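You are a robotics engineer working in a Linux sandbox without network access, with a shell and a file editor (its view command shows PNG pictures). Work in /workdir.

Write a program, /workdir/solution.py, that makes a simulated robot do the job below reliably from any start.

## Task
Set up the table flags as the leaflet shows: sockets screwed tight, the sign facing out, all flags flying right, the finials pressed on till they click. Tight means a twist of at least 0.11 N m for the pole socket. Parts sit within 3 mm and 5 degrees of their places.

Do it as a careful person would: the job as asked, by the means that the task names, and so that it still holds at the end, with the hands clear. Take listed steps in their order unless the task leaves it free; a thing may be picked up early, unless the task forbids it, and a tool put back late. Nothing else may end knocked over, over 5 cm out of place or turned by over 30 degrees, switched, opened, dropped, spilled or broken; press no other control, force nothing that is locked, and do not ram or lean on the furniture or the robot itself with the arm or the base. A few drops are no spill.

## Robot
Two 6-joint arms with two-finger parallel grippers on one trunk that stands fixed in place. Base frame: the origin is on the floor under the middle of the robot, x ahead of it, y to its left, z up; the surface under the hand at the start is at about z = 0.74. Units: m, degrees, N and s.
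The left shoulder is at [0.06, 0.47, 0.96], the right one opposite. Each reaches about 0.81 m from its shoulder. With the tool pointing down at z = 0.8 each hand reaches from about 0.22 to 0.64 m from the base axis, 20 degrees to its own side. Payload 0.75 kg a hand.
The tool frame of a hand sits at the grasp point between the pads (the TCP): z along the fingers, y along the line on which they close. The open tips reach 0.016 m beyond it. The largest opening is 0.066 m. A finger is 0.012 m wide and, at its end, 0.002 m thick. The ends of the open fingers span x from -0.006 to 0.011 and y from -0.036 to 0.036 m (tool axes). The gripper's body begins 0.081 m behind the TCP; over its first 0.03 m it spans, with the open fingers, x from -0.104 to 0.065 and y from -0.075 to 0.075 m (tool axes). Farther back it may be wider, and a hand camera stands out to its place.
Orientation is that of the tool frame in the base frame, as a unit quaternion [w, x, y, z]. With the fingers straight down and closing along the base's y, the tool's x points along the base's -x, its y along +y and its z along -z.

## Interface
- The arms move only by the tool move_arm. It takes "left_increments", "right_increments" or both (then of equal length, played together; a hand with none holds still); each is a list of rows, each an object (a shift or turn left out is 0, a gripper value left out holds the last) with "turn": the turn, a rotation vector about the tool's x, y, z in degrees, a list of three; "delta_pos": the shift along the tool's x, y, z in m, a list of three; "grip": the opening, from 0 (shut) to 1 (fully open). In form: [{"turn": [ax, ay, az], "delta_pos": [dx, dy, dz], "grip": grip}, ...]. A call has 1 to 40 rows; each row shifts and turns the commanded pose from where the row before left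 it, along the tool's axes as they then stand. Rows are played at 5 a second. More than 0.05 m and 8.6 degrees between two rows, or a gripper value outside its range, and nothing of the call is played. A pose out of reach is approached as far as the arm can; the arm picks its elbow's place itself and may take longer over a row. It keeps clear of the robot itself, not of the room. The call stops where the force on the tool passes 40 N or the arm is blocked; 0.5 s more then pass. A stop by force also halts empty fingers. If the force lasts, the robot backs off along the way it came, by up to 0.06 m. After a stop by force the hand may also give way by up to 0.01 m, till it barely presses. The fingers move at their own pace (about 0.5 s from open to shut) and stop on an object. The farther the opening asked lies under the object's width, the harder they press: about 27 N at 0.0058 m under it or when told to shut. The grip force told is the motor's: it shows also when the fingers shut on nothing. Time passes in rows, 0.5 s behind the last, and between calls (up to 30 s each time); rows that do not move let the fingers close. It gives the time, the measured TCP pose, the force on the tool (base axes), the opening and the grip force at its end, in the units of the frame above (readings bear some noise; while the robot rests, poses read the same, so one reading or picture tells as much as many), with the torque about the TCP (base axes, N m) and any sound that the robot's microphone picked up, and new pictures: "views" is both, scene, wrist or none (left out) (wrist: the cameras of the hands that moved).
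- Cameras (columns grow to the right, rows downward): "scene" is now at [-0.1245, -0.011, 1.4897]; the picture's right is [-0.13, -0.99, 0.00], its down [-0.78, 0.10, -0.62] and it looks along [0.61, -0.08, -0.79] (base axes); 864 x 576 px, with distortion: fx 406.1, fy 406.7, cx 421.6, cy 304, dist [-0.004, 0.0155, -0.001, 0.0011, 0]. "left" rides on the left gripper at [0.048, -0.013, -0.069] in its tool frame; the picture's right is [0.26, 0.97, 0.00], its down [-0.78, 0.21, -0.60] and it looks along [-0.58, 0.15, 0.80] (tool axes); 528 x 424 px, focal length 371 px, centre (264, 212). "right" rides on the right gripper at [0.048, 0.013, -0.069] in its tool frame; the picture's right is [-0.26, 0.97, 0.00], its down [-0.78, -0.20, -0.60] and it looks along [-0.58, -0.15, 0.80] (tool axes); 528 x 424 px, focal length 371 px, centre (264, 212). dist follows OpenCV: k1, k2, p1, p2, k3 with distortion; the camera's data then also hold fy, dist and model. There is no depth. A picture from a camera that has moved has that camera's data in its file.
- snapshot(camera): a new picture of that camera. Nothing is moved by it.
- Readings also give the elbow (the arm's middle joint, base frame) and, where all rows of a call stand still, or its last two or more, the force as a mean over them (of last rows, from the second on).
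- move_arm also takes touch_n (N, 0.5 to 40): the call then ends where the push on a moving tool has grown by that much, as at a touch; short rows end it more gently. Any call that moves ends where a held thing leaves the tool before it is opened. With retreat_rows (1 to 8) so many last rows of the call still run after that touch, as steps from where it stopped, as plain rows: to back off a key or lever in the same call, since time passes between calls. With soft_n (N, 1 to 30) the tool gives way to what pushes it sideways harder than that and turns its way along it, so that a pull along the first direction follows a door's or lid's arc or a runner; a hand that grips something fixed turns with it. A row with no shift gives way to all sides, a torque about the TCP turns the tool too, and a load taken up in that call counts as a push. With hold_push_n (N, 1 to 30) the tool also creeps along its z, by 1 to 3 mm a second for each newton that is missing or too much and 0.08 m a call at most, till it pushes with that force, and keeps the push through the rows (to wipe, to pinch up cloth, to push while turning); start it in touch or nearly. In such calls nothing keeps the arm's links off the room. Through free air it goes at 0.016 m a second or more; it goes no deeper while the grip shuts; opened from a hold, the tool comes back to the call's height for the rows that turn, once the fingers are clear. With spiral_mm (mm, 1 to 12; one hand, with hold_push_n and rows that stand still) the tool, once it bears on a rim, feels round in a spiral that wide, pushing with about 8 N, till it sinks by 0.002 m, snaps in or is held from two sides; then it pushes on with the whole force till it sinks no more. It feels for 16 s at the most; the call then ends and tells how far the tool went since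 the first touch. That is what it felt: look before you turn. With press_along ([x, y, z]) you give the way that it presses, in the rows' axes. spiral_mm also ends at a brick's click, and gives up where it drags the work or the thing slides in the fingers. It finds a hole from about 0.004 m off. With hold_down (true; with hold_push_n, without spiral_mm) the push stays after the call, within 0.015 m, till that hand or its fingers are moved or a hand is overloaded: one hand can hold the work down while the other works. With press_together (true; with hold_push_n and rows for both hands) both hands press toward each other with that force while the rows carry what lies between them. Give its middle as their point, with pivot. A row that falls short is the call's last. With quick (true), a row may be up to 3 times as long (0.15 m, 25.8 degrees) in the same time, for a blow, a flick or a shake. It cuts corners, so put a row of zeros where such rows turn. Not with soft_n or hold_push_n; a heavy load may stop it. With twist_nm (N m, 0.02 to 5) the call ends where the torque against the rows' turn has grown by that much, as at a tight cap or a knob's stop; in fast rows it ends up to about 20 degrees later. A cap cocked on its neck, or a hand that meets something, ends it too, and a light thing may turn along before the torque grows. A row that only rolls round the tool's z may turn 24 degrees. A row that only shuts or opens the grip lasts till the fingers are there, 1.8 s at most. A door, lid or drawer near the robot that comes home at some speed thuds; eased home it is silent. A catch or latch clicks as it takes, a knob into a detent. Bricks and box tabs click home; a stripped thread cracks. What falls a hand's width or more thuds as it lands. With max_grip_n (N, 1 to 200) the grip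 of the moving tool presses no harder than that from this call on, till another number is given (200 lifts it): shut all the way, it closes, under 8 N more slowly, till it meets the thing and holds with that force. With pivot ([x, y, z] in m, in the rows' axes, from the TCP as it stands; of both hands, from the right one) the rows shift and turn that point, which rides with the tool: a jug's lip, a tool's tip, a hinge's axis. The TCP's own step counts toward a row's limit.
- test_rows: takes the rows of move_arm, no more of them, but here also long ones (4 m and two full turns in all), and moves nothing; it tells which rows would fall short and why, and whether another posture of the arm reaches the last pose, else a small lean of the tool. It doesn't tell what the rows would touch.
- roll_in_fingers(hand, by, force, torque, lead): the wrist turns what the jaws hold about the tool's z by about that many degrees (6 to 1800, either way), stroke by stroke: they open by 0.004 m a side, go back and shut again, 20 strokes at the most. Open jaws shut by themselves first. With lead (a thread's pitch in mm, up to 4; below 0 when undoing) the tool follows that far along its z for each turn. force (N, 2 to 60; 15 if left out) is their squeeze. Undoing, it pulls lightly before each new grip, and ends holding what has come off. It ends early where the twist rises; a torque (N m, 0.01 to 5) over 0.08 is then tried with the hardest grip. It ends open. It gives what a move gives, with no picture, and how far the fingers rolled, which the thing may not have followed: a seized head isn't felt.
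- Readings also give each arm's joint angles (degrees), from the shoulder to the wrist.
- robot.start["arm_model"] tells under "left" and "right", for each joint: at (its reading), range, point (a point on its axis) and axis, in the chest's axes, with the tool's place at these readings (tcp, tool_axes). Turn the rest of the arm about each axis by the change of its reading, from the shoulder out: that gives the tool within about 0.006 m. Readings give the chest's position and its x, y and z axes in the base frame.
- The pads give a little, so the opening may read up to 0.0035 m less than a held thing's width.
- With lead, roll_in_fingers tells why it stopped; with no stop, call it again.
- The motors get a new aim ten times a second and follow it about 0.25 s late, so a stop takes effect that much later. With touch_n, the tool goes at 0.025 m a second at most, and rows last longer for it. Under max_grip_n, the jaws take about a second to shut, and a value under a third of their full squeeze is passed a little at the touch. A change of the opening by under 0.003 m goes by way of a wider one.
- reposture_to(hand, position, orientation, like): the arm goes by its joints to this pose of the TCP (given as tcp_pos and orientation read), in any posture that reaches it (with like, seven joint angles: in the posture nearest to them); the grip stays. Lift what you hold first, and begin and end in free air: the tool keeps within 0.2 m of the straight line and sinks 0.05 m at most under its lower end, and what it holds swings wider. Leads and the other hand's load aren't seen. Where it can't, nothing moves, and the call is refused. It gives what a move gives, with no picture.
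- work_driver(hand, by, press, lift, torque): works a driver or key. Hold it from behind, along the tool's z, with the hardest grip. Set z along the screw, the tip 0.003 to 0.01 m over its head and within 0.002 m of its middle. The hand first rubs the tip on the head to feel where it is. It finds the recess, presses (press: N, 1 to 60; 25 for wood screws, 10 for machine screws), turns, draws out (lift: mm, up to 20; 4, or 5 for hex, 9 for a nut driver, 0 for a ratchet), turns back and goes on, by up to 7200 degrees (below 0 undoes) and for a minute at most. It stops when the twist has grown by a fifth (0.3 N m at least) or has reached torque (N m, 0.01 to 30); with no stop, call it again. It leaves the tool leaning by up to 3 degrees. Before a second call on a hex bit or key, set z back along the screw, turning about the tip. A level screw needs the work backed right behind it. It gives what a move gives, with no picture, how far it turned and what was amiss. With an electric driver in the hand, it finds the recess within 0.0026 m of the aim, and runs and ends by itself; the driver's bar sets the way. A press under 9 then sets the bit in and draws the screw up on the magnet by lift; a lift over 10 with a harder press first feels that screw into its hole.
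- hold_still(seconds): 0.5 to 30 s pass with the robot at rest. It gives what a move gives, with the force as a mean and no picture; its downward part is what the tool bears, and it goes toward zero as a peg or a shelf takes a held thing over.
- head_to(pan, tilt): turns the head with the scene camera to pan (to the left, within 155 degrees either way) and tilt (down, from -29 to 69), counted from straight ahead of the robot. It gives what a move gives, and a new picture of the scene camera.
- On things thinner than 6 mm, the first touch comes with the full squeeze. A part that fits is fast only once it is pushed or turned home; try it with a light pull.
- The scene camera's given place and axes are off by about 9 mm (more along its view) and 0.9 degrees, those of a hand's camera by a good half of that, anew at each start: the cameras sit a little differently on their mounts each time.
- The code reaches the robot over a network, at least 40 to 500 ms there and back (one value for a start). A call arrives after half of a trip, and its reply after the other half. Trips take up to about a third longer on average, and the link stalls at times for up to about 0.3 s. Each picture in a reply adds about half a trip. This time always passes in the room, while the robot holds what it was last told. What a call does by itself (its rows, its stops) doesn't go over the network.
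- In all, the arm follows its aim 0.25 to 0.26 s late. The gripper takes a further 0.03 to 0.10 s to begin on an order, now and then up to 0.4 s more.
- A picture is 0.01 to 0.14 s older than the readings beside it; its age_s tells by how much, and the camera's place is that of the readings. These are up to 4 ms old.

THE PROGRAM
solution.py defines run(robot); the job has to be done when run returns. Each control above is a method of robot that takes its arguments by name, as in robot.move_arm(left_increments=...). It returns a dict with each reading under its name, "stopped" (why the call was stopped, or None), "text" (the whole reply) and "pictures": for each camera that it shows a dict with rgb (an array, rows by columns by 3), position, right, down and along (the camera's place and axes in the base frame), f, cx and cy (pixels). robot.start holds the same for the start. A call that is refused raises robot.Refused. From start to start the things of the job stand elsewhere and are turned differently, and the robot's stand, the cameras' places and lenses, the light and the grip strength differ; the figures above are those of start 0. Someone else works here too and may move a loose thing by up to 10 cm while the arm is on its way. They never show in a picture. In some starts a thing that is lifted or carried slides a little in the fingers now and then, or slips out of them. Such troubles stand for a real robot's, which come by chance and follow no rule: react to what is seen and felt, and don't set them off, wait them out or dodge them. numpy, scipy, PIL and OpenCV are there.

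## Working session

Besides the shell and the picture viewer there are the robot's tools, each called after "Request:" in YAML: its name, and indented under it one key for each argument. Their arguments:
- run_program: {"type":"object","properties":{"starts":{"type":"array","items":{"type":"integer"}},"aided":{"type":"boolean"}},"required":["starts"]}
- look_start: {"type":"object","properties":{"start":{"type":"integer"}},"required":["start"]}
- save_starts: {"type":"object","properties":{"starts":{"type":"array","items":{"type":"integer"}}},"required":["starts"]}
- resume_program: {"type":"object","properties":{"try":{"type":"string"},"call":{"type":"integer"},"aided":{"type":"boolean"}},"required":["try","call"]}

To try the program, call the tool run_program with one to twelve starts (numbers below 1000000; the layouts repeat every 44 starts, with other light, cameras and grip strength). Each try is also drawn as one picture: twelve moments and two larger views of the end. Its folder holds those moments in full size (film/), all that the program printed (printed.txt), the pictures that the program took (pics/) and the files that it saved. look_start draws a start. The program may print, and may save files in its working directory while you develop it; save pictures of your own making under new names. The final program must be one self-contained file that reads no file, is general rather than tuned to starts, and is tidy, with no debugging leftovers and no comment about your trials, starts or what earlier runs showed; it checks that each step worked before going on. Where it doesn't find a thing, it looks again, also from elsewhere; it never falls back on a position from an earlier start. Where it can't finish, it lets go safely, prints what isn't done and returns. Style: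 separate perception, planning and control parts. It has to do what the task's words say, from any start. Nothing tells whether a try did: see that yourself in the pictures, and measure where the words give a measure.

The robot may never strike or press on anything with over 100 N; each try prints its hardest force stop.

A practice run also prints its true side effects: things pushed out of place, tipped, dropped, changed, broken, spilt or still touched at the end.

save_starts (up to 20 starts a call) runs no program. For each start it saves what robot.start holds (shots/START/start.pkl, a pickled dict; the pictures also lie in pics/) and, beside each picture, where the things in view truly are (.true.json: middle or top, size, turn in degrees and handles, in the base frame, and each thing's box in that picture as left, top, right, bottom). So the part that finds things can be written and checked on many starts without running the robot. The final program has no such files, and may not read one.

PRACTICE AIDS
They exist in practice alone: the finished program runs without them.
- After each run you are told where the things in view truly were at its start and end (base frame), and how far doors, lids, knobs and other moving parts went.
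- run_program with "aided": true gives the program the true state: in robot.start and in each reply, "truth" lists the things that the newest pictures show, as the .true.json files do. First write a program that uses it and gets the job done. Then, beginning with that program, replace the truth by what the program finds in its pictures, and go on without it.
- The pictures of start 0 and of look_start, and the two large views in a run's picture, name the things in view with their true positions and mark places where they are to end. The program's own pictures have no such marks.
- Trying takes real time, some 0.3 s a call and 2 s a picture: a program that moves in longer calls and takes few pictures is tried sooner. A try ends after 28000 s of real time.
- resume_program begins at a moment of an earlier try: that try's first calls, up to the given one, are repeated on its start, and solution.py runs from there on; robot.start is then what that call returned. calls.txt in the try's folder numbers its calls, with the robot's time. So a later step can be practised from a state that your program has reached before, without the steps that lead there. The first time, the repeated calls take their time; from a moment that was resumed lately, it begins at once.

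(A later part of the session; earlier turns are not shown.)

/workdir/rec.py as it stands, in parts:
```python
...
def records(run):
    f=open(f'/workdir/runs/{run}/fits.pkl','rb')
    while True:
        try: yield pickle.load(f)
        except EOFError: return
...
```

```bash
cd /workdir && for s in 51 67; do echo == $s; awk '/STEP putting the left flag/{p=1} /STEP pressing the right/{p=0} p' runs/032_start$s/dev.txt | grep -v sink | cut -c1-190 | head -90; done; cat dev/xbase.py
```

```text
== 51
STEP putting the left flag on 761 1410.6
stock fl1 fi1 fi1 fi1 plinth []
plan flag 3.0 right [-151.5  -62.2  860. ]
r look 153 c769 sup 0.75/74 inn [-0.2  0.1 -0.1] 0.1
    find flag 0.83/267 moved [ 0.5  0.4 -0.4] c [ -49.7 -317.9  783.5] tilt 0.8 T [ -50 -318  784] -90 0
r look 154 c771 sup 0.77/47 inn [0.  0.4 1. ] 0.0
    find flag 0.82/309 moved [-0.2 -0.  -0.1] c [ -50.  -318.   783.3] tilt 0.9 T [ -50 -318  784] -90 0
    opening 0.5 23.2
r look 155 c775 sup 0.00/0 inn [-0.1  0.1 -1.5] 0.0 held 0.98/106 pad [ -0.  -80.3  57.3] c [ -49.8 -318.1  819.5] tilt 0.8 T [ -49 -318  820] -90 0
plan flag 2.9 right [-151.5  -62.2  860. ]
r look 156 c778 sup 0.92/28 inn [-0.2 -0.  -0.1] 0.0 held 0.97/107 pad [ -0.  -80.3  57.3] c [-169.5 -111.1  894.3] tilt 0.4 T [-169 -112  896] -110 1
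l look 157 c781 sup 0.00/0 inn [-0.2  0.1  0.1] 0.1
    find flag 0.84/172 moved [3.6 4.2 0.2] c [-166.4 -107.   894.2] tilt 0.1 T [-169 -110  896] -110 1
l look 158 c783 sup 0.00/0 inn [0.2 0.6 0.2] 0.1
    find flag 0.99/166 moved [ 0.   0.3 -0.5] c [-166.3 -106.6  893.8] tilt 0.1 T [-169 -110  896] -110 1
    opening 13.4 22.6
l look 159 c788 sup 0.00/0 inn [0.2 0.6 0.2] 0.2 held 0.86/128 pad [ 1.   1.9 44.1] c [-166.3 -107.2  893.5] tilt 0.3 T [-169 -111  896] -110 1
plan flag 0.0 left False
l look 160 c794 sup 0.00/0 inn [-0.5  0.3 -0.7] 0.1 held 0.81/128 pad [ 1.1  2.3 44.1] c [  75.2   72.8 1020.3] tilt 0.6 T [  77   69 1020] -89 0
l look 161 c798 sup 0.00/0 inn [-1.5  0.6 -0.8] 0.3 held 0.86/128 pad [ 1.1  2.4 44.1] c [  75.8   72.6 1022.4] tilt 0.9 T [  78   70 1021] -89 0
    find pole 0.00/0 moved [0. 0. 0.] c [ 74. 125. 876.] tilt 0.0 T [ 73 124 876] -109 0
    side step [-18.1  87.6   0. ]
l look 162 c801 sup 0.00/0 inn [ 0.1 -0.3  0. ] 0.1 held 0.81/128 pad [ 1.1  2.3 44.1] c [  58.5  159.8 1012.7] tilt 0.9 T [  60  157 1012] -89 0
    find pole 0.78/20 moved [-0.  -2.   2.1] c [ 73.5 123.1 878.1] tilt 0.4 T [ 73 124 876] -109 0
    aim step [-1.6 -0.8  0.6] [ 0.2 -0.1 -0.1] miss [-13.9  88.2   9.2] [-0.3 -0.4 -0. ] sd [1.5 2.7 2. ]
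l look 163 c803 sup 0.00/0 inn [0.3 1.  0.4] 0.1 held 0.86/128 pad [ 1.   2.3 44.1] c [  76.7   72.8 1013.1] tilt 1.2 T [  78   70 1013] -89 0
    find pole 0.00/0 moved [0. 0. 0.] c [ 74. 125. 876.] tilt 0.0 T [ 73 124 876] -109 0
r look 164 c804 sup 0.00/0 inn [-0.6 -0.3  0.7] 0.2
    find pole 0.90/123 moved [ 1.  -0.7  1. ] c [ 75.1 124.4 877. ] tilt 0.1 T [ 73 124 876] -109 0
    find flag 0.92/261 moved [-4.5 -5.6  2.4] c [  76.5   68.4 1014.3] tilt 0.7 T [  78   70 1013] -89 0
    aim step [ 0.6  4.7 -2. ] [ 0.2 -0.7 -0.1] miss [ 3.4 -2.9 11.5] [-0.3  0.1 -0.1] sd [2.3 0.6 0.4]
l look 165 c806 sup 0.00/0 inn [-0.  -0.1  0. ] 0.0 held 0.84/129 pad [ 1.1  2.2 44.1] c [  73.3   75.3 1008. ] tilt 1.2 T [  74   72 1007] -89 1
    find pole 0.00/0 moved [0. 0. 0.] c [ 74. 125. 876.] tilt 0.0 T [ 73 124 876] -109 0
r look 166 c807 sup 0.00/0 inn [-0.3  0.1  0.2] 0.1
    find pole 0.91/122 moved [ 1.1 -0.3  1.4] c [ 75.2 124.7 877.4] tilt 0.0 T [ 73 124 876] -109 0
    find flag 0.89/279 moved [-4.4 -0.7 -0.1] c [  72.4   71.3 1008.5] tilt 0.8 T [  74   72 1007] -89 1
    aim step [ 1.  -0.1  0.4] [ 0.  -0.3 -0. ] miss [-0.9  0.3  6.4] [ 0.6  0.3 -0.1] sd [2.2 0.5 0.3]
l look 167 c812 sup 0.00/0 inn [ 0.1 -0.1  0.1] 0.0 held 0.85/129 pad [ 1.   2.1 44.1] c [  73.6   75.1 1004.9] tilt 1.5 T [  75   72 1003] -90 1
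    find pole 0.00/0 moved [0. 0. 0.] c [ 74. 125. 876.] tilt 0.0 T [ 73 124 876] -109 0
r look 168 c813 sup 0.00/0 inn [ 0.1 -0.1  0.5] 0.0
    find pole 0.91/124 moved [ 1.1 -0.3  1.4] c [ 75.2 124.7 877.4] tilt 0.0 T [ 73 124 876] -109 0
    find flag 0.91/287 moved [-3.3 -0.6 -0. ] c [  73.    71.2 1005.2] tilt 0.6 T [  75   72 1003] -90 1
    aim step [0.7 0.  0.3] [-0.  -0.2  0. ] miss [-0.8 -0.2  2.9] [ 0.5  0.1 -0.3] sd [2.1 0.5 0.3]
l look 169 c816 sup 0.00/0 inn [0. 0. 0.] 0.1 held 0.86/129 pad [ 1.   2.1 44.1] c [  74.4   75.4 1004.8] tilt 2.1 T [  76   72 1004] -90 1
    find pole 0.00/0 moved [0. 0. 0.] c [ 74. 125. 876.] tilt 0.0 T [ 73 124 876] -109 0
r look 170 c817 sup 0.00/0 inn [ 0.1 -0.   0.2] 0.1
    find pole 0.92/124 moved [ 1.2 -0.5  1.6] c [ 75.2 124.7 877.6] tilt 0.1 T [ 73 124 876] -109 0
    find flag 0.91/284 moved [-2.9 -0.8  0.6] c [  73.6   71.5 1005.7] tilt 0.2 T [  76   72 1004] -90 1
    aim step [ 0.5  0.2 -0.3] [ 0.  -0.1  0. ] miss [ 0.  -0.1  2.9] [ 0.3 -0.4 -0.3] sd [2.  0.5 0.3]
    depth 0.1
l look 171 c824 sup 0.00/0 inn [-0.4 -0.  -0.2] 0.1 held 0.83/129 pad [ 1.   2.1 44.1] c [  73.    76.7 1003.1] tilt 2.1 T [  74   74 1002] -90 2
    find pole 0.00/0 moved [0. 0. 0.] c [ 74. 125. 876.] tilt 0.0 T [ 73 124 876] -109 0
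    side step [-16.7  87.9   0. ]
l look 172 c827 sup 0.00/0 inn [ 0.  -0.3 -0.1] 0.1 held 0.80/129 pad [ 1.   2.1 44.1] c [  56.9  163.2 1010.1] tilt 2.0 T [  58  160 1009] -90 1
    find pole 0.80/27 moved [ 0.2 -1.9  2. ] c [ 73.6 123.3 878. ] tilt 0.4 T [ 73 124 876] -109 0
    aim step [-2.9 -2.1  1.2] [ 0.   1.  -0.2] miss [-14.1  89.6   9.1] [ 1.  -1.3 -1.1] sd [1.5 2.1 1.8]
l look 173 c829 sup 0.00/0 inn [-0.6  0.8 -0.3] 0.1 held 0.86/129 pad [ 1.   2.1 44.1] c [  73.7   77.7 1013.5] tilt 1.9 T [  75   74 1012] -90 1
    find pole 0.00/0 moved [0. 0. 0.] c [ 74. 125. 876.] tilt 0.0 T [ 73 124 876] -109 0
r look 174 c830 sup 0.00/0 inn [ 0.6 -0.4  1. ] 0.1
    find pole 0.93/125 moved [ 1.  -0.3  1.3] c [ 75.  124.7 877.3] tilt 0.1 T [ 73 124 876] -109 0
    find flag 0.92/263 moved [-5.2 -3.3  1.7] c [  73.7   73.2 1013.9] tilt 0.8 T [  75   74 1012] -90 1
    aim step [ 1.   2.3 -1.3] [ 0.1 -0.9 -0.1] miss [ 1.8  2.4 12. ] [ 0.9 -0.3 -1.1] sd [2.4 0.6 0.4]
l look 175 c832 sup 0.00/0 inn [0.1 0.  0. ] 0.0 held 0.79/128 pad [ 1.   2.2 44.1] c [  72.2   75.9 1007.9] tilt 1.4 T [  73   73 1007] -91 0
    find pole 0.00/0 moved [0. 0. 0.] c [ 74. 125. 876.] tilt 0.0 T [ 73 124 876] -109 0
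r look 176 c833 sup 0.00/0 inn [ 0.  -0.   0.1] 0.0
    find pole 0.93/126 moved [ 1.1 -0.2  1.5] c [ 75.1 124.8 877.5] tilt 0.0 T [ 73 124 876] -109 0
    find flag 0.86/211 moved [-4.4 -0.7  0.3] c [  71.4   71.8 1008.6] tilt 1.0 T [  73   73 1007] -91 0
    aim step [ 1.  -0.1  0.1] [-0.  -0.3 -0. ] miss [-1.2  0.   5.5] [-0.2  0.7 -1.1] sd [2.2 0.5 0.3]
l look 177 c835 sup 0.00/0 inn [-0.1 -0.  -0.1] 0.0 held 0.83/129 pad [ 1.   2.  44.1] c [  73.1   76.5 1006.2] tilt 1.9 T [  74   73 1006] -91 1
    find pole 0.00/0 moved [0. 0. 0.] c [ 74. 125. 876.] tilt 0.0 T [ 73 124 876] -109 0
r look 178 c836 sup 0.00/0 inn [ 0.1 -0.   0.2] 0.0
    find pole 0.94/127 moved [ 1.1 -0.2  1.4] c [ 75.1 124.8 877.4] tilt 0.0 T [ 73 124 876] -109 0
    find flag 0.87/212 moved [-3.6 -1.   0.9] c [  72.2   71.9 1007.7] tilt 0.6 T [  74   73 1006] -91 1
    aim step [ 0.7  0.3 -0.5] [ 0.  -0.3  0. ] miss [-0.7  0.1  4.7] [-0.2  0.4 -1.1] sd [2.2 0.6 0.4]
l look 179 c838 sup 0.00/0 inn [ 0. -0.  0.] 0.1 held 0.86/129 pad [ 1.   2.1 44.1] c [  73.6   76.5 1006.1] tilt 2.3 T [  75   73 1005] -91 1
    find pole 0.00/0 moved [0. 0. 0.] c [ 74. 125. 876.] tilt 0.0 T [ 73 124 876] -109 0
r look 180 c839 sup 0.00/0 inn [ 0.  -0.   0.1] 0.0
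    find pole 0.94/127 moved [ 1.1 -0.2  1.5] c [ 75.1 124.9 877.5] tilt 0.0 T [ 73 124 876] -109 0
    find flag 0.89/214 moved [-3.1 -0.7  0.3] c [  72.9   72.1 1007.4] tilt 0.4 T [  75   73 1005] -91 1
    aim step [ 0.6  0.1 -0. ] [ 0.  -0.2  0. ] miss [-0.5  0.1  4.4] [-0.2  0.2 -1.1] sd [2.1 0.5 0.3]
    depth -0.5
l look 181 c846 sup 0.00/0 inn [-0.4  0.2 -0.2] 0.2 held 0.72/129 pad [ 1.   2.2 44.1] c [  72.    78.5 1005.7] tilt 3.3 T [  74   76 1005] -92 3
    find pole 0.00/0 moved [0. 0. 0.] c [ 74. 125. 876.] tilt 0.0 T [ 73 126 876] -110 1
r look 182 c847 sup 0.00/0 inn [ 0.3 -0.2  0.1] 0.1
    find pole 0.95/126 moved [ 1.4 -0.5  1.6] c [ 75.  126.1 877.5] tilt 1.1 T [ 73 126 876] -110 1
    find flag 0.88/216 moved [-2.  -3.5  0.5] c [  71.4   74.3 1007. ] tilt 0.7 T [  74   76 1005] -92 3
    aim step [-0.1  2.9 -0.2] [-0.8 -0.5 -0. ] miss [-0.5 -0.2  4.7] [ 1.6 -0.2 -2.1] sd [2.3 0.6 0.4]
l look 183 c850 sup 0.00/0 inn [-0.1 -0.1 -0. ] 0.0 held 0.75/129 pad [ 1.   2.2 44.1] c [  73.8   80.1 1007.6] tilt 3.3 T [  75   77 1007] -92 2
    find pole 0.00/0 moved [0. 0. 0.] c [ 74. 125. 876.] tilt 0.0 T [ 73 126 876] -110 1
r look 184 c851 sup 0.00/0 inn [ 0.2 -0.   0.1] 0.0
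== 67
STEP putting the left flag on 770 1529.7
stock fl1 fi1 fi4 fi5 plinth []
plan flag 3.0 right [ -89.1 -117.4  860. ]
r look 163 c778 sup 0.78/73 inn [-0.1  0.4  0. ] 0.1
    find flag 0.87/269 moved [ 0.7 -2.1  1.9] c [ -49.3 -321.2  785.7] tilt 0.8 T [ -49 -318  784] -90 0
r look 164 c780 sup 0.84/47 inn [0.1 0.8 0.5] 0.3
    find flag 0.85/317 moved [ 0.1 -0.6 -0.1] c [ -49.2 -321.8  785.5] tilt 0.9 T [ -49 -318  784] -90 0
    opening 0.1 32.7
r look 165 c784 sup 0.00/0 inn [-0.2 -0.3 -0.3] 0.1 held 1.00/84 pad [ -0.  -80.   57.7] c [ -51.  -322.3  819.5] tilt 0.6 T [ -51 -318  818] -90 0
plan flag 2.9 right [ -89.1 -117.4  860. ]
r look 166 c787 sup 0.00/0 inn [-0.3 -0.2 -0.4] 0.1 held 1.00/83 pad [ -0.  -80.   57.7] c [-108.5 -166.3  894.8] tilt 0.3 T [-107 -162  893] -110 1
l look 167 c791 sup 0.00/0 inn [-0.   0.1  0. ] 0.0
    find flag 0.90/191 moved [2.7 1.1 0.6] c [-106.3 -165.1  895.4] tilt 0.5 T [-107 -161  894] -110 1
l look 168 c793 sup 0.00/0 inn [0.2 0.6 0.1] 0.2
    find flag 0.91/228 moved [ 0.5  2.4 -0.5] c [-105.6 -162.3  895.5] tilt 1.0 T [-107 -161  894] -110 1
    opening 13.3 33.3
l look 169 c798 sup 0.00/0 inn [0.1 0.3 0.3] 0.1 held 0.87/226 pad [ 0.  -0.5 45.3] c [-103.9 -160.7  893. ] tilt 0.9 T [-106 -161  894] -110 1
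plan flag 0.0 left False
l look 170 c804 sup 0.00/0 inn [0. 0. 0.] 0.0 held 0.66/227 pad [-0.1 -1.3 45.8] c [  74.9   75.3 1011.3] tilt 0.4 T [  72   72 1012] -94 1
l look 171 c807 sup 0.00/0 inn [0.6 0.2 0. ] 0.0 held 0.66/228 pad [-0.1 -1.4 45.9] c [  75.1   75.5 1010.6] tilt 0.4 T [  72   73 1012] -94 2
    find pole 0.00/0 moved [0. 0. 0.] c [ 74. 125. 876.] tilt 0.0 T [ 74 125 876] -121 0
    side step [-11.  116.5   0. ]
l look 172 c810 sup 0.00/0 inn [-0.  -0.3  0.1] 0.1 held 0.67/226 pad [-0.2 -1.5 45.7] c [  67.4  192.  1010.1] tilt 0.8 T [  58  190 1012] -98 2
    find pole 0.95/37 moved [ 1.  -0.6  0.6] c [ 74.1 124.4 876.6] tilt 0.6 T [ 74 125 876] -121 0
    aim step [-0.7 -0.8  0.6] [-0.7 -0.5 -0.1] miss [ -9.5 119.7  11.3] [1.  0.7 0.8] sd [1.8 2.4 1.5]
l look 173 c812 sup 0.00/0 inn [-0.1  0.8  0.3] 0.2 held 0.65/226 pad [-0.2 -1.5 45.8] c [  74.7   75.3 1010.4] tilt 0.4 T [  68   73 1011] -98 1
    find pole 0.00/0 moved [0. 0. 0.] c [ 74. 125. 876.] tilt 0.0 T [ 74 125 876] -121 0
r look 174 c813 sup 0.00/0 inn [-0.6  0.4  0.5] 0.3
    find pole 0.95/123 moved [-0.5 -1.6  0.5] c [ 73.1 123.4 876.5] tilt 0.3 T [ 74 125 876] -121 0
    find flag 0.90/197 moved [ 1.8 -5.3 -0.7] c [  65.6   69.8 1012.6] tilt 3.4 T [  68   73 1011] -98 1
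    aim step [-1.6  5.4  0.6] [ 1.8 -2.6  0.1] miss [-4.4 -1.6 10.6] [-0.6  3.3  0.8] sd [2.3 1.  0.5]
l look 175 c815 sup 0.00/0 inn [-0. -0.  0.] 0.1 held 0.57/228 pad [-0.2 -1.6 45.8] c [  78.3   76.9 1005.7] tilt 3.7 T [  71   75 1006] -98 2
    find pole 0.00/0 moved [0. 0. 0.] c [ 74. 125. 876.] tilt 0.0 T [ 74 125 876] -121 0
r look 176 c816 sup 0.00/0 inn [0.3 0.  0.4] 0.0
    find pole 0.93/124 moved [-0.5 -1.8  0.3] c [ 73.1 123.3 876.3] tilt 0.3 T [ 74 125 876] -121 0
    find flag 0.84/197 moved [-0.7 -0.1 -0.1] c [  71.9   71.5 1008.6] tilt 1.7 T [  71   75 1006] -98 2
    aim step [ 0.3 -0.1  0.2] [ 0.5 -1.1  0.1] miss [0.6 0.4 6.6] [-0.3  1.1  1. ] sd [2.2 0.9 0.4]
l look 177 c818 sup 0.00/0 inn [-0.3 -0.1 -0.2] 0.1 held 0.54/230 pad [-0.2 -1.7 45.9] c [  78.3   76.8 1000.8] tilt 4.6 T [  70   74 1001] -98 3
    find pole 0.00/0 moved [0. 0. 0.] c [ 74. 125. 876.] tilt 0.0 T [ 74 125 876] -121 0
r look 178 c819 sup 0.00/0 inn [0.1 0.1 0.2] 0.0
    find pole 0.94/123 moved [-0.5 -1.8  0.4] c [ 73.  123.4 876.4] tilt 0.3 T [ 74 125 876] -121 0
    find flag 0.86/192 moved [-0.1  0.1  0.5] c [  72.2   71.5 1003.9] tilt 1.0 T [  70   74 1001] -98 3
    aim step [ 0.1 -0.1 -0.4] [ 0.2 -0.5  0. ] miss [0.  0.5 2.2] [0.1 1.  1.1] sd [2.  0.9 0.4]
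    depth -0.5
l look 179 c826 sup 0.00/0 inn [-0.9  0.6 -0.5] 0.2 held 0.61/219 pad [-0.2 -1.6 45.8] c [  75.4   77.8 1004.2] tilt 5.8 T [  67   76 1004] -99 4
    find pole 0.00/0 moved [0. 0. 0.] c [ 74. 125. 876.] tilt 0.0 T [ 74 125 876] -121 0
    side step [-17.6  87.7   0. ]
l look 180 c829 sup 0.00/0 inn [ 0.5 -1.   0.1] 0.1 held 0.63/228 pad [-0.2 -1.5 45.8] c [  60.6  165.5 1010.7] tilt 5.7 T [  50  163 1011] -99 4
    find pole 0.89/31 moved [ 0.7 -0.7  0.8] c [ 74.1 124.5 876.8] tilt 0.4 T [ 74 125 876] -121 0
    aim step [-2.3 -3.4 -1.5] [-2.3  4.4 -0.2] miss [-14.8  92.4  13.2] [ 2.3 -4.7  0.7] sd [1.6 2.4 1.2]
l look 181 c831 sup 0.00/0 inn [-0.2  1.5  0.3] 0.2 held 0.58/224 pad [-0.2 -1.5 45.8] c [  77.8   76.6 1009.4] tilt 5.8 T [  68   74 1009] -99 5
    find pole 0.00/0 moved [0. 0. 0.] c [ 74. 125. 876.] tilt 0.0 T [ 74 125 876] -121 0
r look 182 c832 sup 0.00/0 inn [0.6 0.3 0.5] 0.0
    find pole 0.98/128 moved [-0.5 -1.4  0.6] c [ 73.  123.7 876.6] tilt 0.3 T [ 74 125 876] -121 0
    find flag 0.87/197 moved [ 2.5 -3.5 -0.8] c [  66.7   71.1 1011.1] tilt 2.1 T [  68   74 1010] -99 5
    aim step [-1.5  3.8  0.5] [ 1.5 -2.2  0.2] miss [-1.6 -0.  10.6] [ 1.1 -2.5  0.6] sd [2.4 1.  0.5]
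l look 183 c835 sup 0.00/0 inn [ 0.  -0.  -0.1] 0.1 held 0.61/224 pad [-0.2 -1.4 45.8] c [  81.3   77.1 1007.1] tilt 3.0 T [  71   75 1007] -99 2
    find pole 0.00/0 moved [0. 0. 0.] c [ 74. 125. 876.] tilt 0.0 T [ 74 125 876] -121 0
r look 184 c836 sup 0.00/0 inn [ 0.2 -0.   0.1] 0.0
    find pole 0.97/129 moved [-0.6 -1.5  0.7] c [ 72.9 123.6 876.7] tilt 0.3 T [ 74 125 876] -121 0
    find flag 0.85/196 moved [-0.2 -0.1 -0. ] c [  70.2   71.3 1009.5] tilt 1.7 T [  71   75 1007] -99 2
    aim step [0.1 0.  0. ] [ 0.5 -0.9  0. ] miss [ 0.4 -0.4  6.9] [-0.5  0.8  0.4] sd [2.1 0.9 0.4]
l look 185 c838 sup 0.00/0 inn [ 0.1 -0.1  0.1] 0.0 held 0.56/225 pad [-0.2 -1.5 45.8] c [  81.1   77.5 1002.2] tilt 3.5 T [  71   75 1002] -99 2
    find pole 0.00/0 moved [0. 0. 0.] c [ 74. 125. 876.] tilt 0.0 T [ 74 125 876] -121 0
r look 186 c839 sup 0.00/0 inn [ 0.2 -0.   0.1] 0.0
    find pole 0.97/129 moved [-0.7 -1.6  0.8] c [ 72.8 123.5 876.8] tilt 0.3 T [ 74 125 876] -121 0
    find flag 0.86/195 moved [0.8 0.7 0.2] c [  72.4   72.4 1005.2] tilt 2.0 T [  71   76 1002] -99 2
    aim step [-0.  -0.4 -0.3] [ 0.3 -0.7  0.1] miss [0.5 0.5 2.7] [-0.5  1.1  0.6] sd [2.  0.8 0.4]
    depth -0.2
l look 187 c846 sup 0.00/0 inn [-0.8 -0.1 -0.2] 0.1 held 0.60/221 pad [-0.2 -1.6 45.8] c [  78.4   77.8 1003.2] tilt 5.1 T [  69   76 1003] -100 4
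    find pole 0.00/0 moved [0. 0. 0.] c [ 74. 125. 876.] tilt 0.0 T [ 74 125 876] -122 0
r look 188 c847 sup 0.00/0 inn [ 0.3 -0.   0.1] 0.1
    find pole 0.95/130 moved [-0.6 -1.8  0.7] c [ 72.8 123.4 876.7] tilt 0.4 T [ 74 125 876] -122 0
    find flag 0.85/198 moved [0.9 0.2 1.4] c [  70.6   72.6 1006.9] tilt 0.5 T [  69   76 1004] -100 4
    aim step [-0.3  0.  -1.5] [ 0.2 -0.7  0. ] miss [0.6 1.1 4.9] [-0.2  0.4  0. ] sd [2.2 0.9 0.4]
l look 189 c851 sup 0.00/0 inn [-0.2 -0.  -0.2] 0.1 held 0.59/227 pad [-0.3 -1.7 45.8] c [  80.9   77.7 1001.4] tilt 5.5 T [  70   76 1001] -100 4
    find pole 0.00/0 moved [0. 0. 0.] c [ 74. 125. 876.] tilt 0.0 T [ 74 125 876] -122 0
r look 190 c852 sup 0.00/0 inn [0.1 0.1 0.2] 0.0
    find pole 0.96/129 moved [-0.6 -1.6  0.7] c [ 72.8 123.5 876.7] tilt 0.4 T [ 74 125 876] -122 0
    find flag 0.85/194 moved [ 0.1  0.3 -0.1] c [  72.6   72.5 1005.1] tilt 0.7 T [  70   76 1002] -101 4
    aim step [ 0.  -0.2  0. ] [ 0.3 -0.6  0. ] miss [1.9 0.9 2.8] [-0.4  0.6  0. ] sd [2.1 0.9 0.4]
    depth -0.8
l look 191 c859 sup 0.00/0 inn [-0.4  0.1 -0.2] 0.1 held 0.59/229 pad [-0.3 -1.6 45.8] c [  79.7   78.  1002.2] tilt 6.4 T [  68   76 1002] -101 5
    find pole 0.00/0 moved [0. 0. 0.] c [ 74. 125. 876.] tilt 0.0 T [ 74 125 876] -122 0
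r look 192 c860 sup 0.00/0 inn [ 0.1 -0.   0.4] 0.1
    find pole 0.96/129 moved [-0.5 -1.3  0.6] c [ 73.  123.8 876.6] tilt 0.3 T [ 74 125 876] -122 0
    find flag 0.84/198 moved [ 0.6 -0.1  0.3] c [  71.1   72.9 1005.5] tilt 0.5 T [  68   76 1002] -101 5
    aim step [-0.3  0.2 -0.4] [-0.1 -0.1 -0. ] miss [1.1 1.5 4.2] [ 0.3 -0.1 -0.3] sd [2.2 0.9 0.4]
l look 193 c862 sup 0.00/0 inn [ 0.2 -0.3  0.2] 0.1 held 0.58/231 pad [-0.3 -1.5 45.7] c [  78.1   76.  1000.8] tilt 6.3 T [  66   74 1000] -101 5
    find pole 0.00/0 moved [0. 0. 0.] c [ 74. 125. 876.] tilt 0.0 T [ 74 125 876] -122 0
SAVE = False
RECORD = False
_fit_pose = fit_pose
def fit_pose(sights, guess, covariance, tries=3, slides=()):
    f = _fit_pose(sights, guess, covariance, tries, slides)
    if RECORD and sights[0].view.size[0] < 600 and len(sights) == 1 and tries > 2:
        v = sights[0].view; flat = lambda s: (s.points, s.tone)
        _FITS.append(dict(call=_SPY[0].calls, focal=v.focal, centre=v.centre, covers=[flat(c) for c in v.covers], groups=[[flat(s) for s in g] for g in sights[0].groups], to_camera=sights[0].to_camera, guess=guess, cov=covariance, pose=f.pose, support=f.support, n=_N[0], truth=getattr(_SPY[0], 'truth', None), B=_SPY[0].B))
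        pickle.dump(_FITS.pop(), _FITF); _FITF.flush()
    return f
_FITS = []; _FITF = open('fits.pkl', 'wb'); _SPY = [None]
_look = Hand.look
def look(h, afresh=False):
    t0 = h.tool; v = _look(h, afresh); e = to_twist(inverse(t0) @ h.tool)
    s = f'{h.side[0]} look {_N[0] + 1} c{h.robot.calls} sup {v.fit.support:.2f}/{v.fit.points} inn {mm(e[:3])} {dg(np.linalg.norm(e[3:]))}'
    items = [(h.landmarks(afresh), inverse(v.pose), (255, 0, 0))]
    cov = v.covers
    if h.load:
        f = v.load_fit; c = centre(h.load)
        s += f' held {f.support:.2f}/{f.points} pad {mm(carry(inverse(h.in_hand), PAD))} c {mm(c)} tilt {dg(angle_between(h.load.axis, UP))} T {truth_near(h.robot, h.load.kind, c)}'
        v.covers = cov[:8]
        items.append(([SHAPES[h.load.kind]], inverse(h.mount) @ h.in_hand, (0, 255, 0)))
    log(s); show(v, items, h.load.kind if h.load else ''); v.covers = cov; v.items = items
    return v
Hand.look = look
_find = Hand.find
def overlay(h, v, kind, f):
    if SAVE: pickle.dump(dict(rgb=v.rgb, focal=v.focal, centre=v.centre, pose=v.pose, covers=[c.points for c in v.covers], kind=kind, fit=f.pose), open(f'dbg/{_N[0]:03d}_{kind}.pkl', 'wb'))
    _N[0] -= 1; cov = v.covers; v.covers = cov[:8]
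    v.items.append(([SHAPES[kind]], inverse(v.pose) @ f.pose, (0, 255, 255)))
    show(v, v.items, h.load.kind if h and h.load else ''); v.covers = cov
def find(h, v, kind, guess, doubt):
    f = _find(h, v, kind, guess, doubt); p = Part(kind, f.pose); c = centre(p)
    log(f'    find {kind} {f.support:.2f}/{f.points} moved {mm(f.pose[:3, 3] - guess[:3, 3])} c {mm(c)} tilt {dg(angle_between(p.axis, UP))} T {truth_near(h.robot, kind.replace("mast", "flag"), c)}')
    overlay(h, v, kind, f)
    return f
Hand.find = find
_mount = Hand.find_mount
def find_mount(h):
    f = _mount(h); log(h.side, 'mount %.2f' % f.support, mm(f.pose[:3, 3])); return f
Hand.find_mount = find_mount
def centre(p): return carry(p.pose, [0, -0.0525 if p.kind in ('flag', 'mast') else 0, HEIGHT[p.kind.replace('mast', 'flag')] / 2])
def plinth(robot):
    t = [t for t in getattr(robot, 'truth', []) if t['name'] == 'flag plinth']
    return t and (mm(t[0]['centre'] - robot.B)[:2], t[0]['yaw'])
def peek(h, stud):
    if not PEEK: return ''
    h.robot.snapshot(camera=h.side); return truth_near(h.robot, 'socket', stud), plinth(h.robot)
PEEK = False
def log_stock(job, view):
    out = []
    for p in job.parts:
        if p.fitted: continue
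        c = centre(p); t = [t for t in getattr(job.robot, 'truth', []) if NAMES.get(t['name']) == p.kind]
        e = min([np.linalg.norm((t['centre'] - job.robot.B - c)[:2]) for t in t], default=-.001)
        out.append('%s%s%.0f' % (p.kind[:2], '' if p.upright else 'L', e * 1000))
    log('stock', ' '.join(out), 'plinth', plinth(job.robot))
    show(view, [([p.solids() for p in job.parts], inverse(view.pose), (0, 255, 255))], 'scene')
def log_identify(job, view, part, f):
    p = Part(part.kind, f.pose); c = centre(p)
    log(f'    identify {p.kind} {f.support:.2f}/{f.points} c {mm(c)} tilt {dg(angle_between(p.axis, UP))} T {truth_near(job.robot, p.kind, c)}')
    overlay(None, view, p.kind, f)
def spy(robot):
    robot = _SPY[0] = Spy(robot); T = robot.start.get('truth'); robot.B = np.zeros(3)
    if T: robot.B = np.array([t for t in T if t['name'] == 'flag board'][0]['centre']) * [1, 1, 0]
    return robot
class _P(pickle.Pickler):
    def persistent_id(self, o):
        if isinstance(o, Spy): return 'ROBOT'
        if isinstance(o, dict) and 'text' in o and 'stopped' in o: return 'REPLY'
        return o.__name__ if isinstance(o, type) and o.__name__ in globals() and o.__module__ == Hand.__module__ else None
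def save_job(job, k):
    with open(f'ck_{k}_{job.robot.calls}.pkl', 'wb') as f: _P(f).dump((job.robot.calls, job.robot.B, k, job))
def load_job(path, robot):
    robot = _SPY[0] = Spy(robot)
    class U(pickle.Unpickler):
        def persistent_load(self, n): return robot if n == 'ROBOT' else robot.start if n == 'REPLY' else globals()[n]
    robot.calls, robot.B, k, job = U(open('/workdir/runs/' + path, 'rb')).load()
    return job, k
def do_steps(job, which):
    steps = list(job.steps())
    for k in which:
        if k: save_job(job, k)
        if not job.attempt(*steps[k]): print('FAILED', steps[k][0]); break
    job.finish(); log('END', job.robot.calls, job.robot.last['time_s'])
_PLAYF = open('plays.pkl', 'wb')
_play = Servo.play
def play(h, aims=(), opening=None, **o):
    q0, c0 = h.q, h.command
    try: return _play(h, aims, opening, **o)
    finally:
        pickle.dump(dict(call=h.robot.calls, side=h.side, q0=q0, c0=c0, aims=np.array(aims), q=h.q, force=h.force, torque=np.array(h.reply[h.side + '_ft_torque']), trim=h.trim, stopped=h.reply['stopped'], tag=TAG[0], want=getattr(h, 'want', None), load=bool(getattr(h, 'load', None))), _PLAYF); _PLAYF.flush(); h.want = None
Servo.play = play
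_follow = Servo.follow
def follow(h, path, bend=0.0, free=True, exact=False, **o):
    h.want = (path[-1], bend, free, exact); return _follow(h, path, bend, free, exact, **o)
Servo.follow = follow
TAG = ['']
```

```bash
cd /workdir && ls runs/032_start67/dbg | sed -n 168,182p; python3 mont.py v/a.png 3 1.0 0 runs/032_start67/dbg/{169,170,172,177,178,180}_*.jpg; cat dev/devtools.py | head -70; cat rec.py ov.py
```

```text
168_.jpg
169_flag.jpg
170_flag.jpg
171_flag.jpg
172_flag.jpg
173_flag.jpg
174_.jpg
175_flag.jpg
176_.jpg
177_flag.jpg
178_.jpg
179_flag.jpg
180_flag.jpg
181_flag.jpg
182_.jpg


# ---------------- development only ----------------
import os, pickle, time
np.set_printoptions(precision=4, suppress=True, linewidth=200)
_LOGF = None
def log(*a):
    global _LOGF
    if _LOGF is None: _LOGF = open('dev.txt', 'w')
    print(*a, file=_LOGF, flush=True)
def mm(v): return (np.asarray(v) * 1000).round(1)
def dg(v): return (np.asarray(v) / DEG).round(1)
_N = [0]
_TIMES = open('times.txt', 'w')
def show(view, items=(), name=''):
    im = cv2.resize(view.rgb, None, fx=2, fy=2, interpolation=cv2.INTER_CUBIC)
    for groups, M, col in items:
        for g in groups:
            for _, pts, _ in view.outline(g, M, 4):
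                for u in view.pixels(pts): cv2.circle(im, (int(u[0] * 2 + 1), int(u[1] * 2 + 1)), 1, col, -1)
    _N[0] += 1
    os.makedirs('dbg', exist_ok=True)
    if view.size[0] < 600: im = im[::-1, ::-1].copy()
    cv2.putText(im, f'{_N[0]} {name}', (10, 30), 0, 1, (255, 255, 0), 2)
    cv2.imwrite(f'dbg/{_N[0]:03d}_{name}.jpg', im[..., ::-1], [cv2.IMWRITE_JPEG_QUALITY, 88])
def extra(r):
    return ' | '.join(l for l in r['text'].split('\n') if l and not l.startswith(('time_s', 'left_', 'right_', 'chest', 'head pan', 'left joints allow', 'right joints allow', 'pictures')))
class Spy:
    def __init__(self, robot): self._r = robot; self.calls = 0; self.last = robot.start; self.B = None
    def __getattr__(self, n):
        f = getattr(self._r, n)
        if not callable(f) or isinstance(f, type): return f
        def g(**k):
            t0 = time.time(); r = f(**k); self.calls += 1; print(self.calls, n, '%.2f' % (time.time() - t0), '%.1f' % (r.get('time_s', 0) - self.last.get('time_s', 0)), len(r.get('pictures') or {}), '%.1f' % time.process_time(), file=_TIMES, flush=True); self.last = r if 'time_s' in r else self.last
            if 'truth' in r and r.get('pictures'): self.truth = r['truth']
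            e = extra(r)
            if e: log(f'   [call {self.calls} t={r.get("time_s")}] {e[:300]}')
            return r
        return g
NAMES = {'pole socket': 'socket', 'ball finial': 'finial', 'flag pole': 'pole', 'welcome sign': 'sign', 'teal flag': 'flag', 'orange flag': 'flag', 'purple flag': 'flag'}
def truth_near(spy, kind, p):
    c = [t for t in getattr(spy, 'truth', []) if NAMES.get(t['name']) == kind]
    if not c: return None
    t = min(c, key=lambda t: np.linalg.norm(np.array(t['centre']) - spy.B - p))
    return "%s %d %d" % (mm(np.array(t["centre"]) - spy.B).astype(int), t["yaw"], t["tilt"])
def checkpoint(name, robot, *things):
    hands = [t for t in things if isinstance(t, Hand)]
    keep = [(h.robot, h.reply) for h in hands]
    for h in hands: h.robot = h.reply = None
    import copyreg, io
    class P(pickle.Pickler):
        def persistent_id(self, o): return o.__name__ if isinstance(o, type) and o.__name__ in globals() and o.__module__ == Hand.__module__ else None
    with open(f'ck_{name}.pkl', 'wb') as f: P(f).dump((robot.calls, robot.B, things))
    for h, k in zip(hands, keep): h.robot, h.reply = k
    log('CHECKPOINT', name, 'call', robot.calls)
def restore(path, robot):
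    class U(pickle.Unpickler):
        def persistent_load(self, n): return globals()[n]
    calls, B, things = U(open('/workdir/runs/' + path, 'rb')).load()
    robot = Spy(robot); robot.calls = calls; robot.B = B
    for h in things:
        if isinstance(h, Hand): h.robot = robot; h.read(robot.start)
    return (robot,) + tuple(things)
from off import *
import glob
from PIL import Image
def records(run):
    f=open(f'/workdir/runs/{run}/fits.pkl','rb')
    while True:
        try: yield pickle.load(f)
        except EOFError: return
def sight_of(run,r):
    calls=[int(l.split()[0]) for l in open(f'/workdir/runs/{run}/times.txt') if l.split()[4]!='0']
    pics=sorted(glob.glob(f'/workdir/runs/{run}/pics/*.png'),key=lambda p:int(p.split('/')[-1].split('_')[0]))
    g=[pics[calls.index(r['call'])-len(calls)]]
    v=View(dict(rgb=np.array(Image.open(g[0]).convert('RGB')),f=r['focal'][0],fy=r['focal'][1],cx=r['centre'][0]+.5,cy=r['centre'][1]+.5,right=[1,0,0],down=[0,1,0],along=[0,0,1],position=[0,0,0]))
    v.covers=[Solid(*c) for c in r['covers']]; v.pose=inverse(r['to_camera'])
    return Sight(v,[[Solid(*s) for s in g] for g in r['groups']],r['to_camera'])
def truth(r,name):
    t=[t for t in r['truth'] if t['name']==name]
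    return t and ((np.array(t[0]['centre'])-r['B'])*1000,t[0]['tilt'],t[0]['yaw'])
from ev import *
from mont import mont
def overlay(s,poses,z=3,size=(200,170),centre=None):
    v=s.view; im=cv2.resize(v.rgb,None,fx=z,fy=z,interpolation=cv2.INTER_CUBIC)
    for p,col in poses:
        for _,pts,_ in s.outlines(p,3):
            for u in v.pixels(pts): cv2.circle(im,(int((u[0]+.5)*z),int((u[1]+.5)*z)),1,col,-1)
    c=v.pixels(carry(s.to_camera@poses[0][0],centre)); x=int(np.clip(c[0]-size[0]/2,0,528-size[0])); y=int(np.clip(c[1]-size[1]/2,0,424-size[1]))
    return Image.fromarray(im[y*z:(y+size[1])*z,x*z:(x+size[0])*z]).rotate(180)
if __name__=='__main__':
    ims=[]
    for a in sys.argv[1:]:
        run,calls=a.split(':'); calls=list(map(int,calls.split(',')))
        for r in records(run):
            k=kind_of(r)
            if r['call'] in calls and k in('mast','flag','pole'):
                s=sight_of(run,r); s.groups=[SHAPES[k]]; f=fit_pose([s],r['guess'],r['cov'])
                ims.append(overlay(s,[(f.pose,(0,255,0)),(r['pose'],(255,0,255))],centre=[0,0,{'mast':.06,'flag':.035,'pole':.04}[k]]))
    mont(ims,'v/a.png',3)
```

View /workdir/v/a.png

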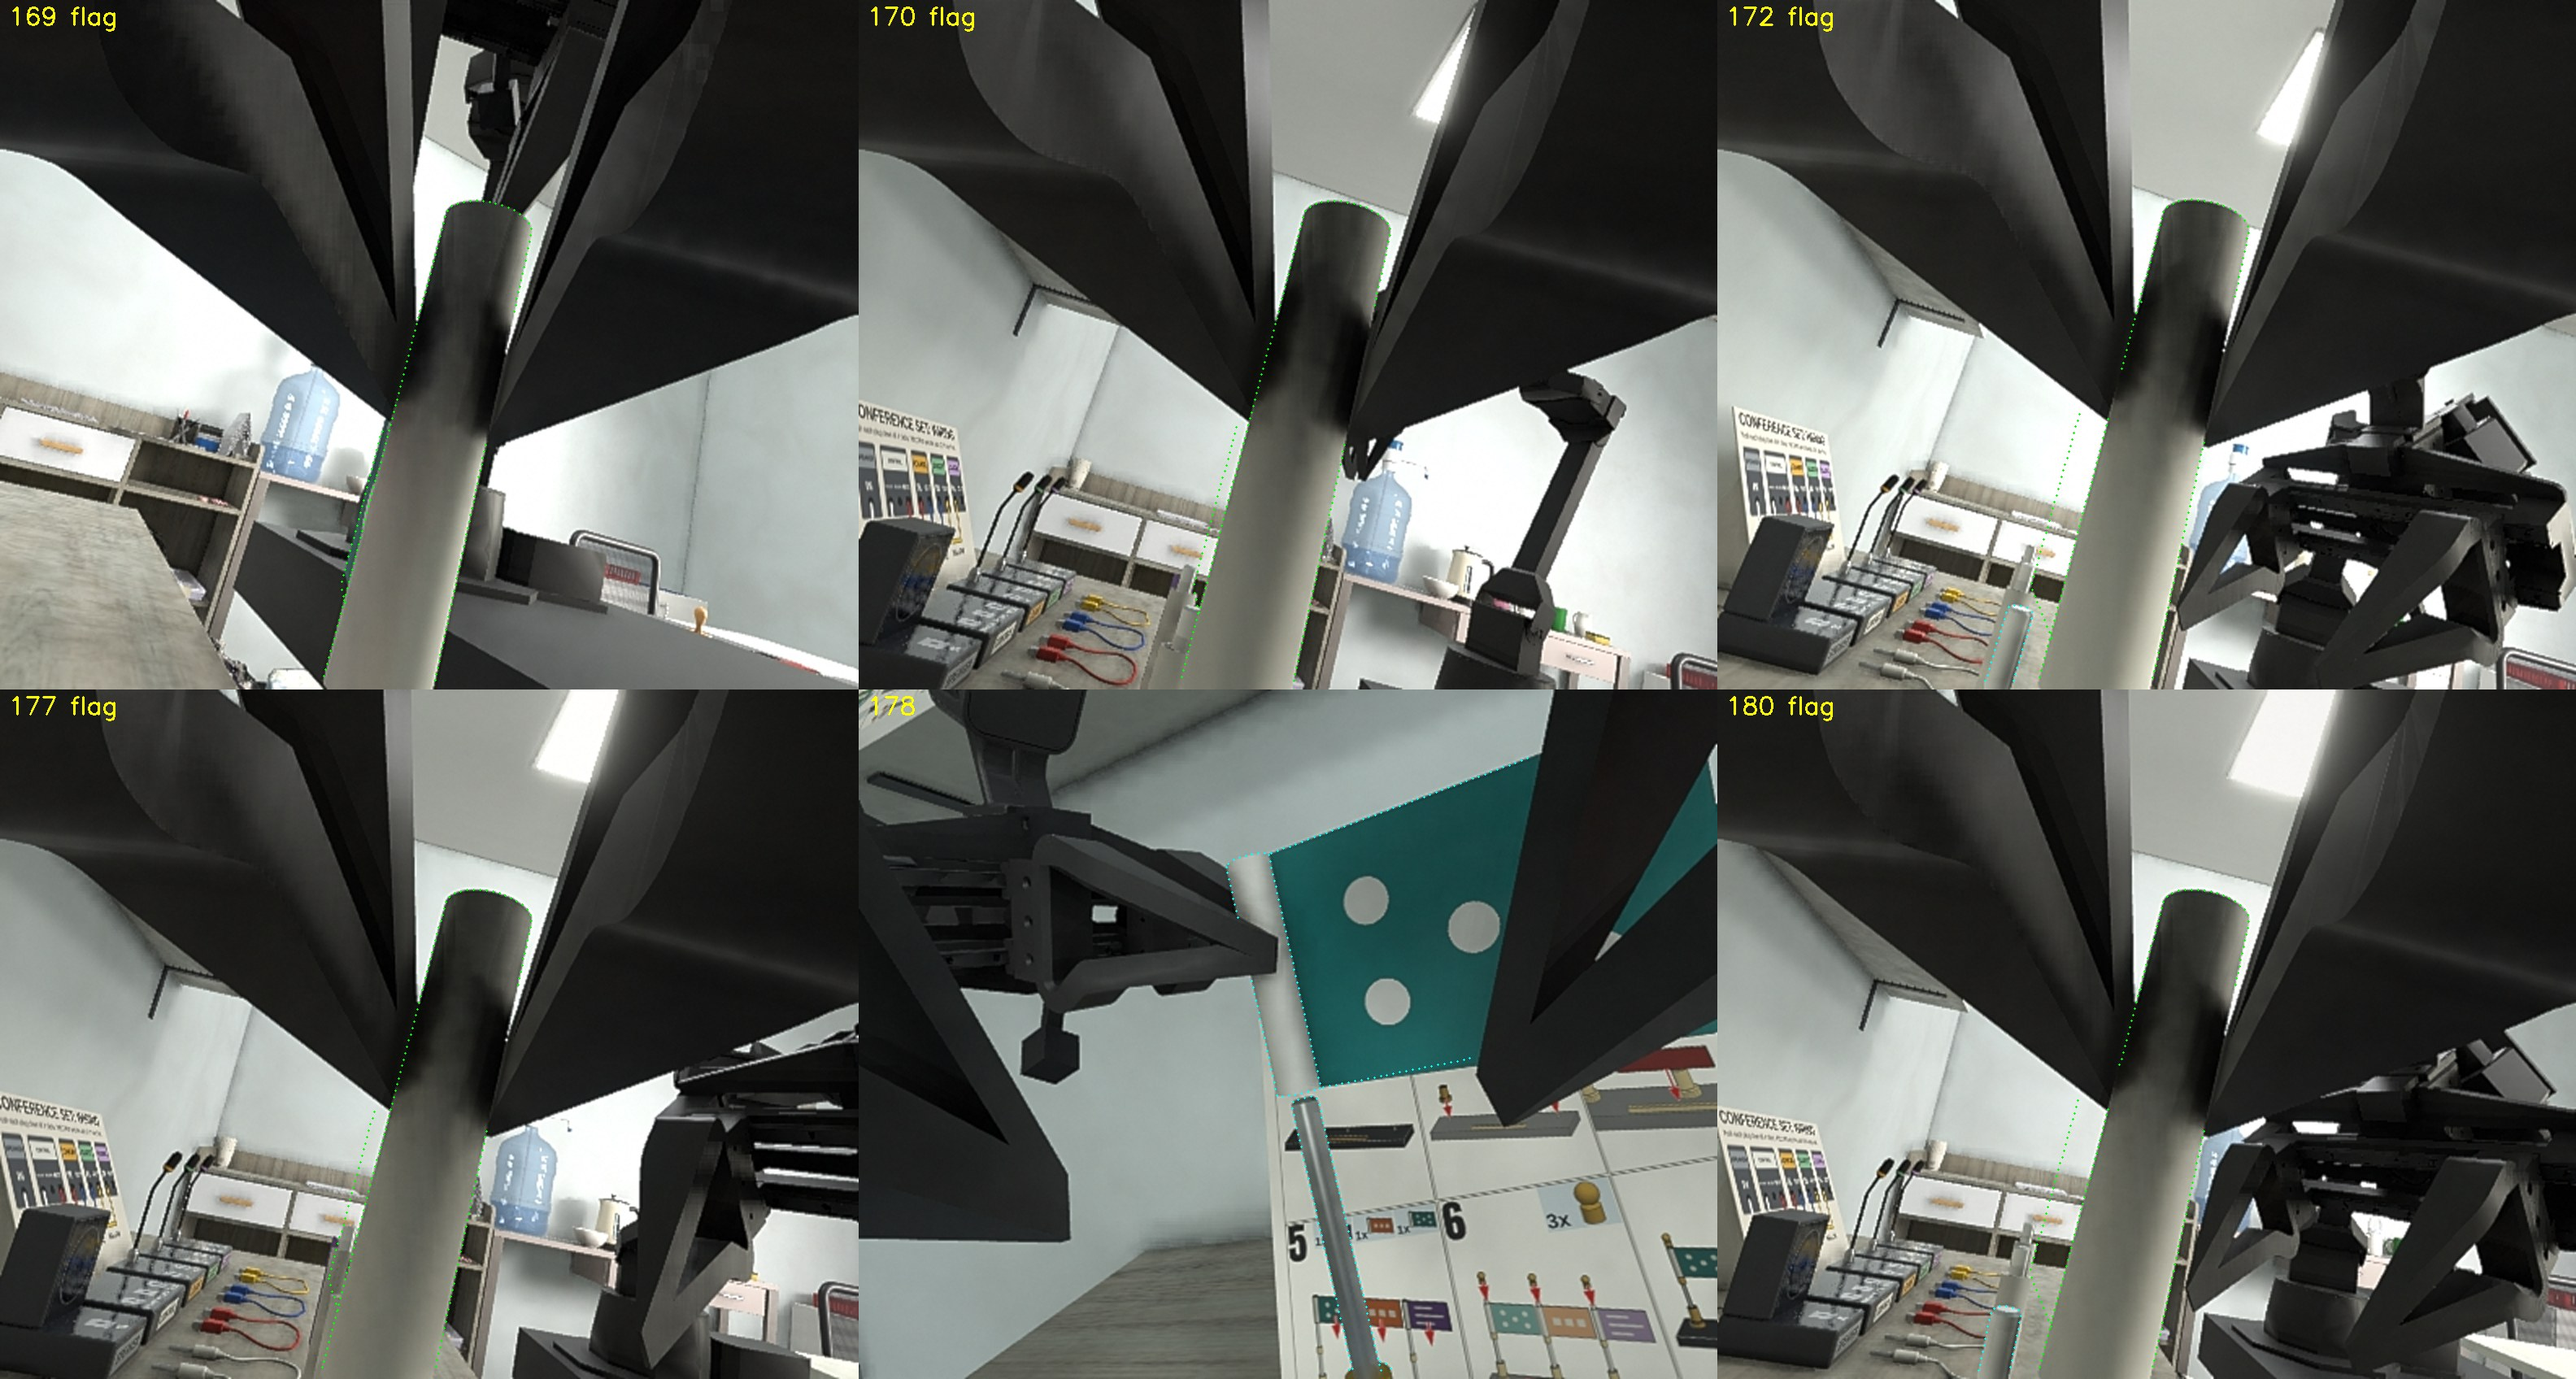

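```bash
cd /workdir && cat ev.py off.py; cat > t.py <<'E'
from ev import *
for r in records('032_start67'):
    if r['call']==819:
        print([t for t in r['truth'] if 'teal' in t['name'] or 'flag pole' in t['name']]); break
E
python3 t.py
```

```text
from rec import *
import sys
def kind_of(r):
    g=r['groups']
    if len(g)!=1: return None
    sig=tuple(len(s[0]) for s in g[0])
    for k,v in SHAPES.items():
        if sig==tuple(len(s.points) for s in v): return k
def evaluate(run,kinds):
    for r in records(run):
        k=kind_of(r)
        if k in kinds:
            s=sight_of(run,r); s.groups=[SHAPES[k]]
            f=fit_pose([s],r['guess'],r['cov'])
            tip=[0,0,HEIGHT[k] if k=='mast' else 0]
            d=carry(r['to_camera']@f.pose,tip)-carry(r['to_camera']@r['pose'],tip); ray=unit(carry(r['to_camera']@f.pose,tip))
            yield r,k,s,f,d@ray,np.linalg.norm(d-ray*(d@ray))
if __name__=='__main__':
    for run in sys.argv[2:]:
        n=0;sup={}
        for r,k,s,f,depth,lat in evaluate(run,sys.argv[1].split(',')):
            n+=1; sup.setdefault(k,[]).append((r['support'],f.support))
            if lat>0.0012 or f.support<r['support']-0.15: print(run,r['call'],r['n']+0,k,'sup %.2f->%.2f'%(r['support'],f.support),'depth %.1f lat %.1f'%(depth*1e3,lat*1e3))
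        print(run,n,{k:np.mean(v,0).round(2) for k,v in sup.items()})
from lib import *
import pickle, json
np.set_printoptions(precision=3, suppress=True, linewidth=200)
NAMES = {'pole socket': 'socket', 'ball finial': 'finial', 'flag pole': 'pole', 'welcome sign': 'sign', 'teal flag': 'flag', 'orange flag': 'flag', 'purple flag': 'flag'}
class FR: pass
def load(n):
    r = FR(); r.start = pickle.load(open(f'/workdir/shots/{n}/start.pkl','rb'))
    T = json.load(open(f'/workdir/shots/{n}/pics/000_scene.true.json'))['things']
    B = np.array([t for t in T if t['name'] == 'flag board'][0]['centre']) * [1, 1, 0]
    parts = []
    for t in T:
        k = NAMES.get(t['name'])
        if k:
            p = np.array(t['centre']) - B; p[2] = t['foot_top_z'][0]
            if k == 'flag': p[1] = -0.265
            parts.append(Part(k, pose(p), t['name'].split()[0]))
    L, R = (Hand(r, s, pose(-B), parts) for s in ('left', 'right'))
    L.other, R.other = R, L
    return r, B, parts, L, R, T
def heading(h, p):
    d = p - carry(h.calibration.base, h.linkage.shoulder); return np.arctan2(d[1], d[0])
import lib as _lib
def ck(path):
    class U(pickle.Unpickler):
        def persistent_load(self, n): return None if n in ('ROBOT','REPLY') else getattr(_lib, n)
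    calls, B, k, job = U(open('/workdir/runs/' + path, 'rb')).load()
    return job, B
def plays(run):
    f=open(f'/workdir/runs/{run}/plays.pkl','rb'); out=[]
    while True:
        try: out.append(pickle.load(f))
        except EOFError: return out
[{'name': 'flag pole', 'centre': [0.461, -0.077, 0.876], 'size': [0.014, 0.014, 0.18], 'yaw': -159.0, 'tilt': 2, 'foot_top_z': [0.786, 0.966]}, {'name': 'teal flag', 'centre': [0.458, 0.124, 1.001], 'size': [0.119, 0.014, 0.07], 'yaw': -98.0, 'tilt': 3, 'foot_top_z': [0.964, 1.039]}, {'name': 'flag pole', 'centre': [0.462, 0.048, 0.876], 'size': [0.014, 0.014, 0.18], 'yaw': -141.0, 'tilt': 2, 'foot_top_z': [0.786, 0.966]}, {'name': 'flag pole', 'centre': [0.462, 0.175, 0.876], 'size': [0.014, 0.014, 0.18], 'yaw': -121.0, 'tilt': 0, 'foot_top_z': [0.786, 0.966]}]
```

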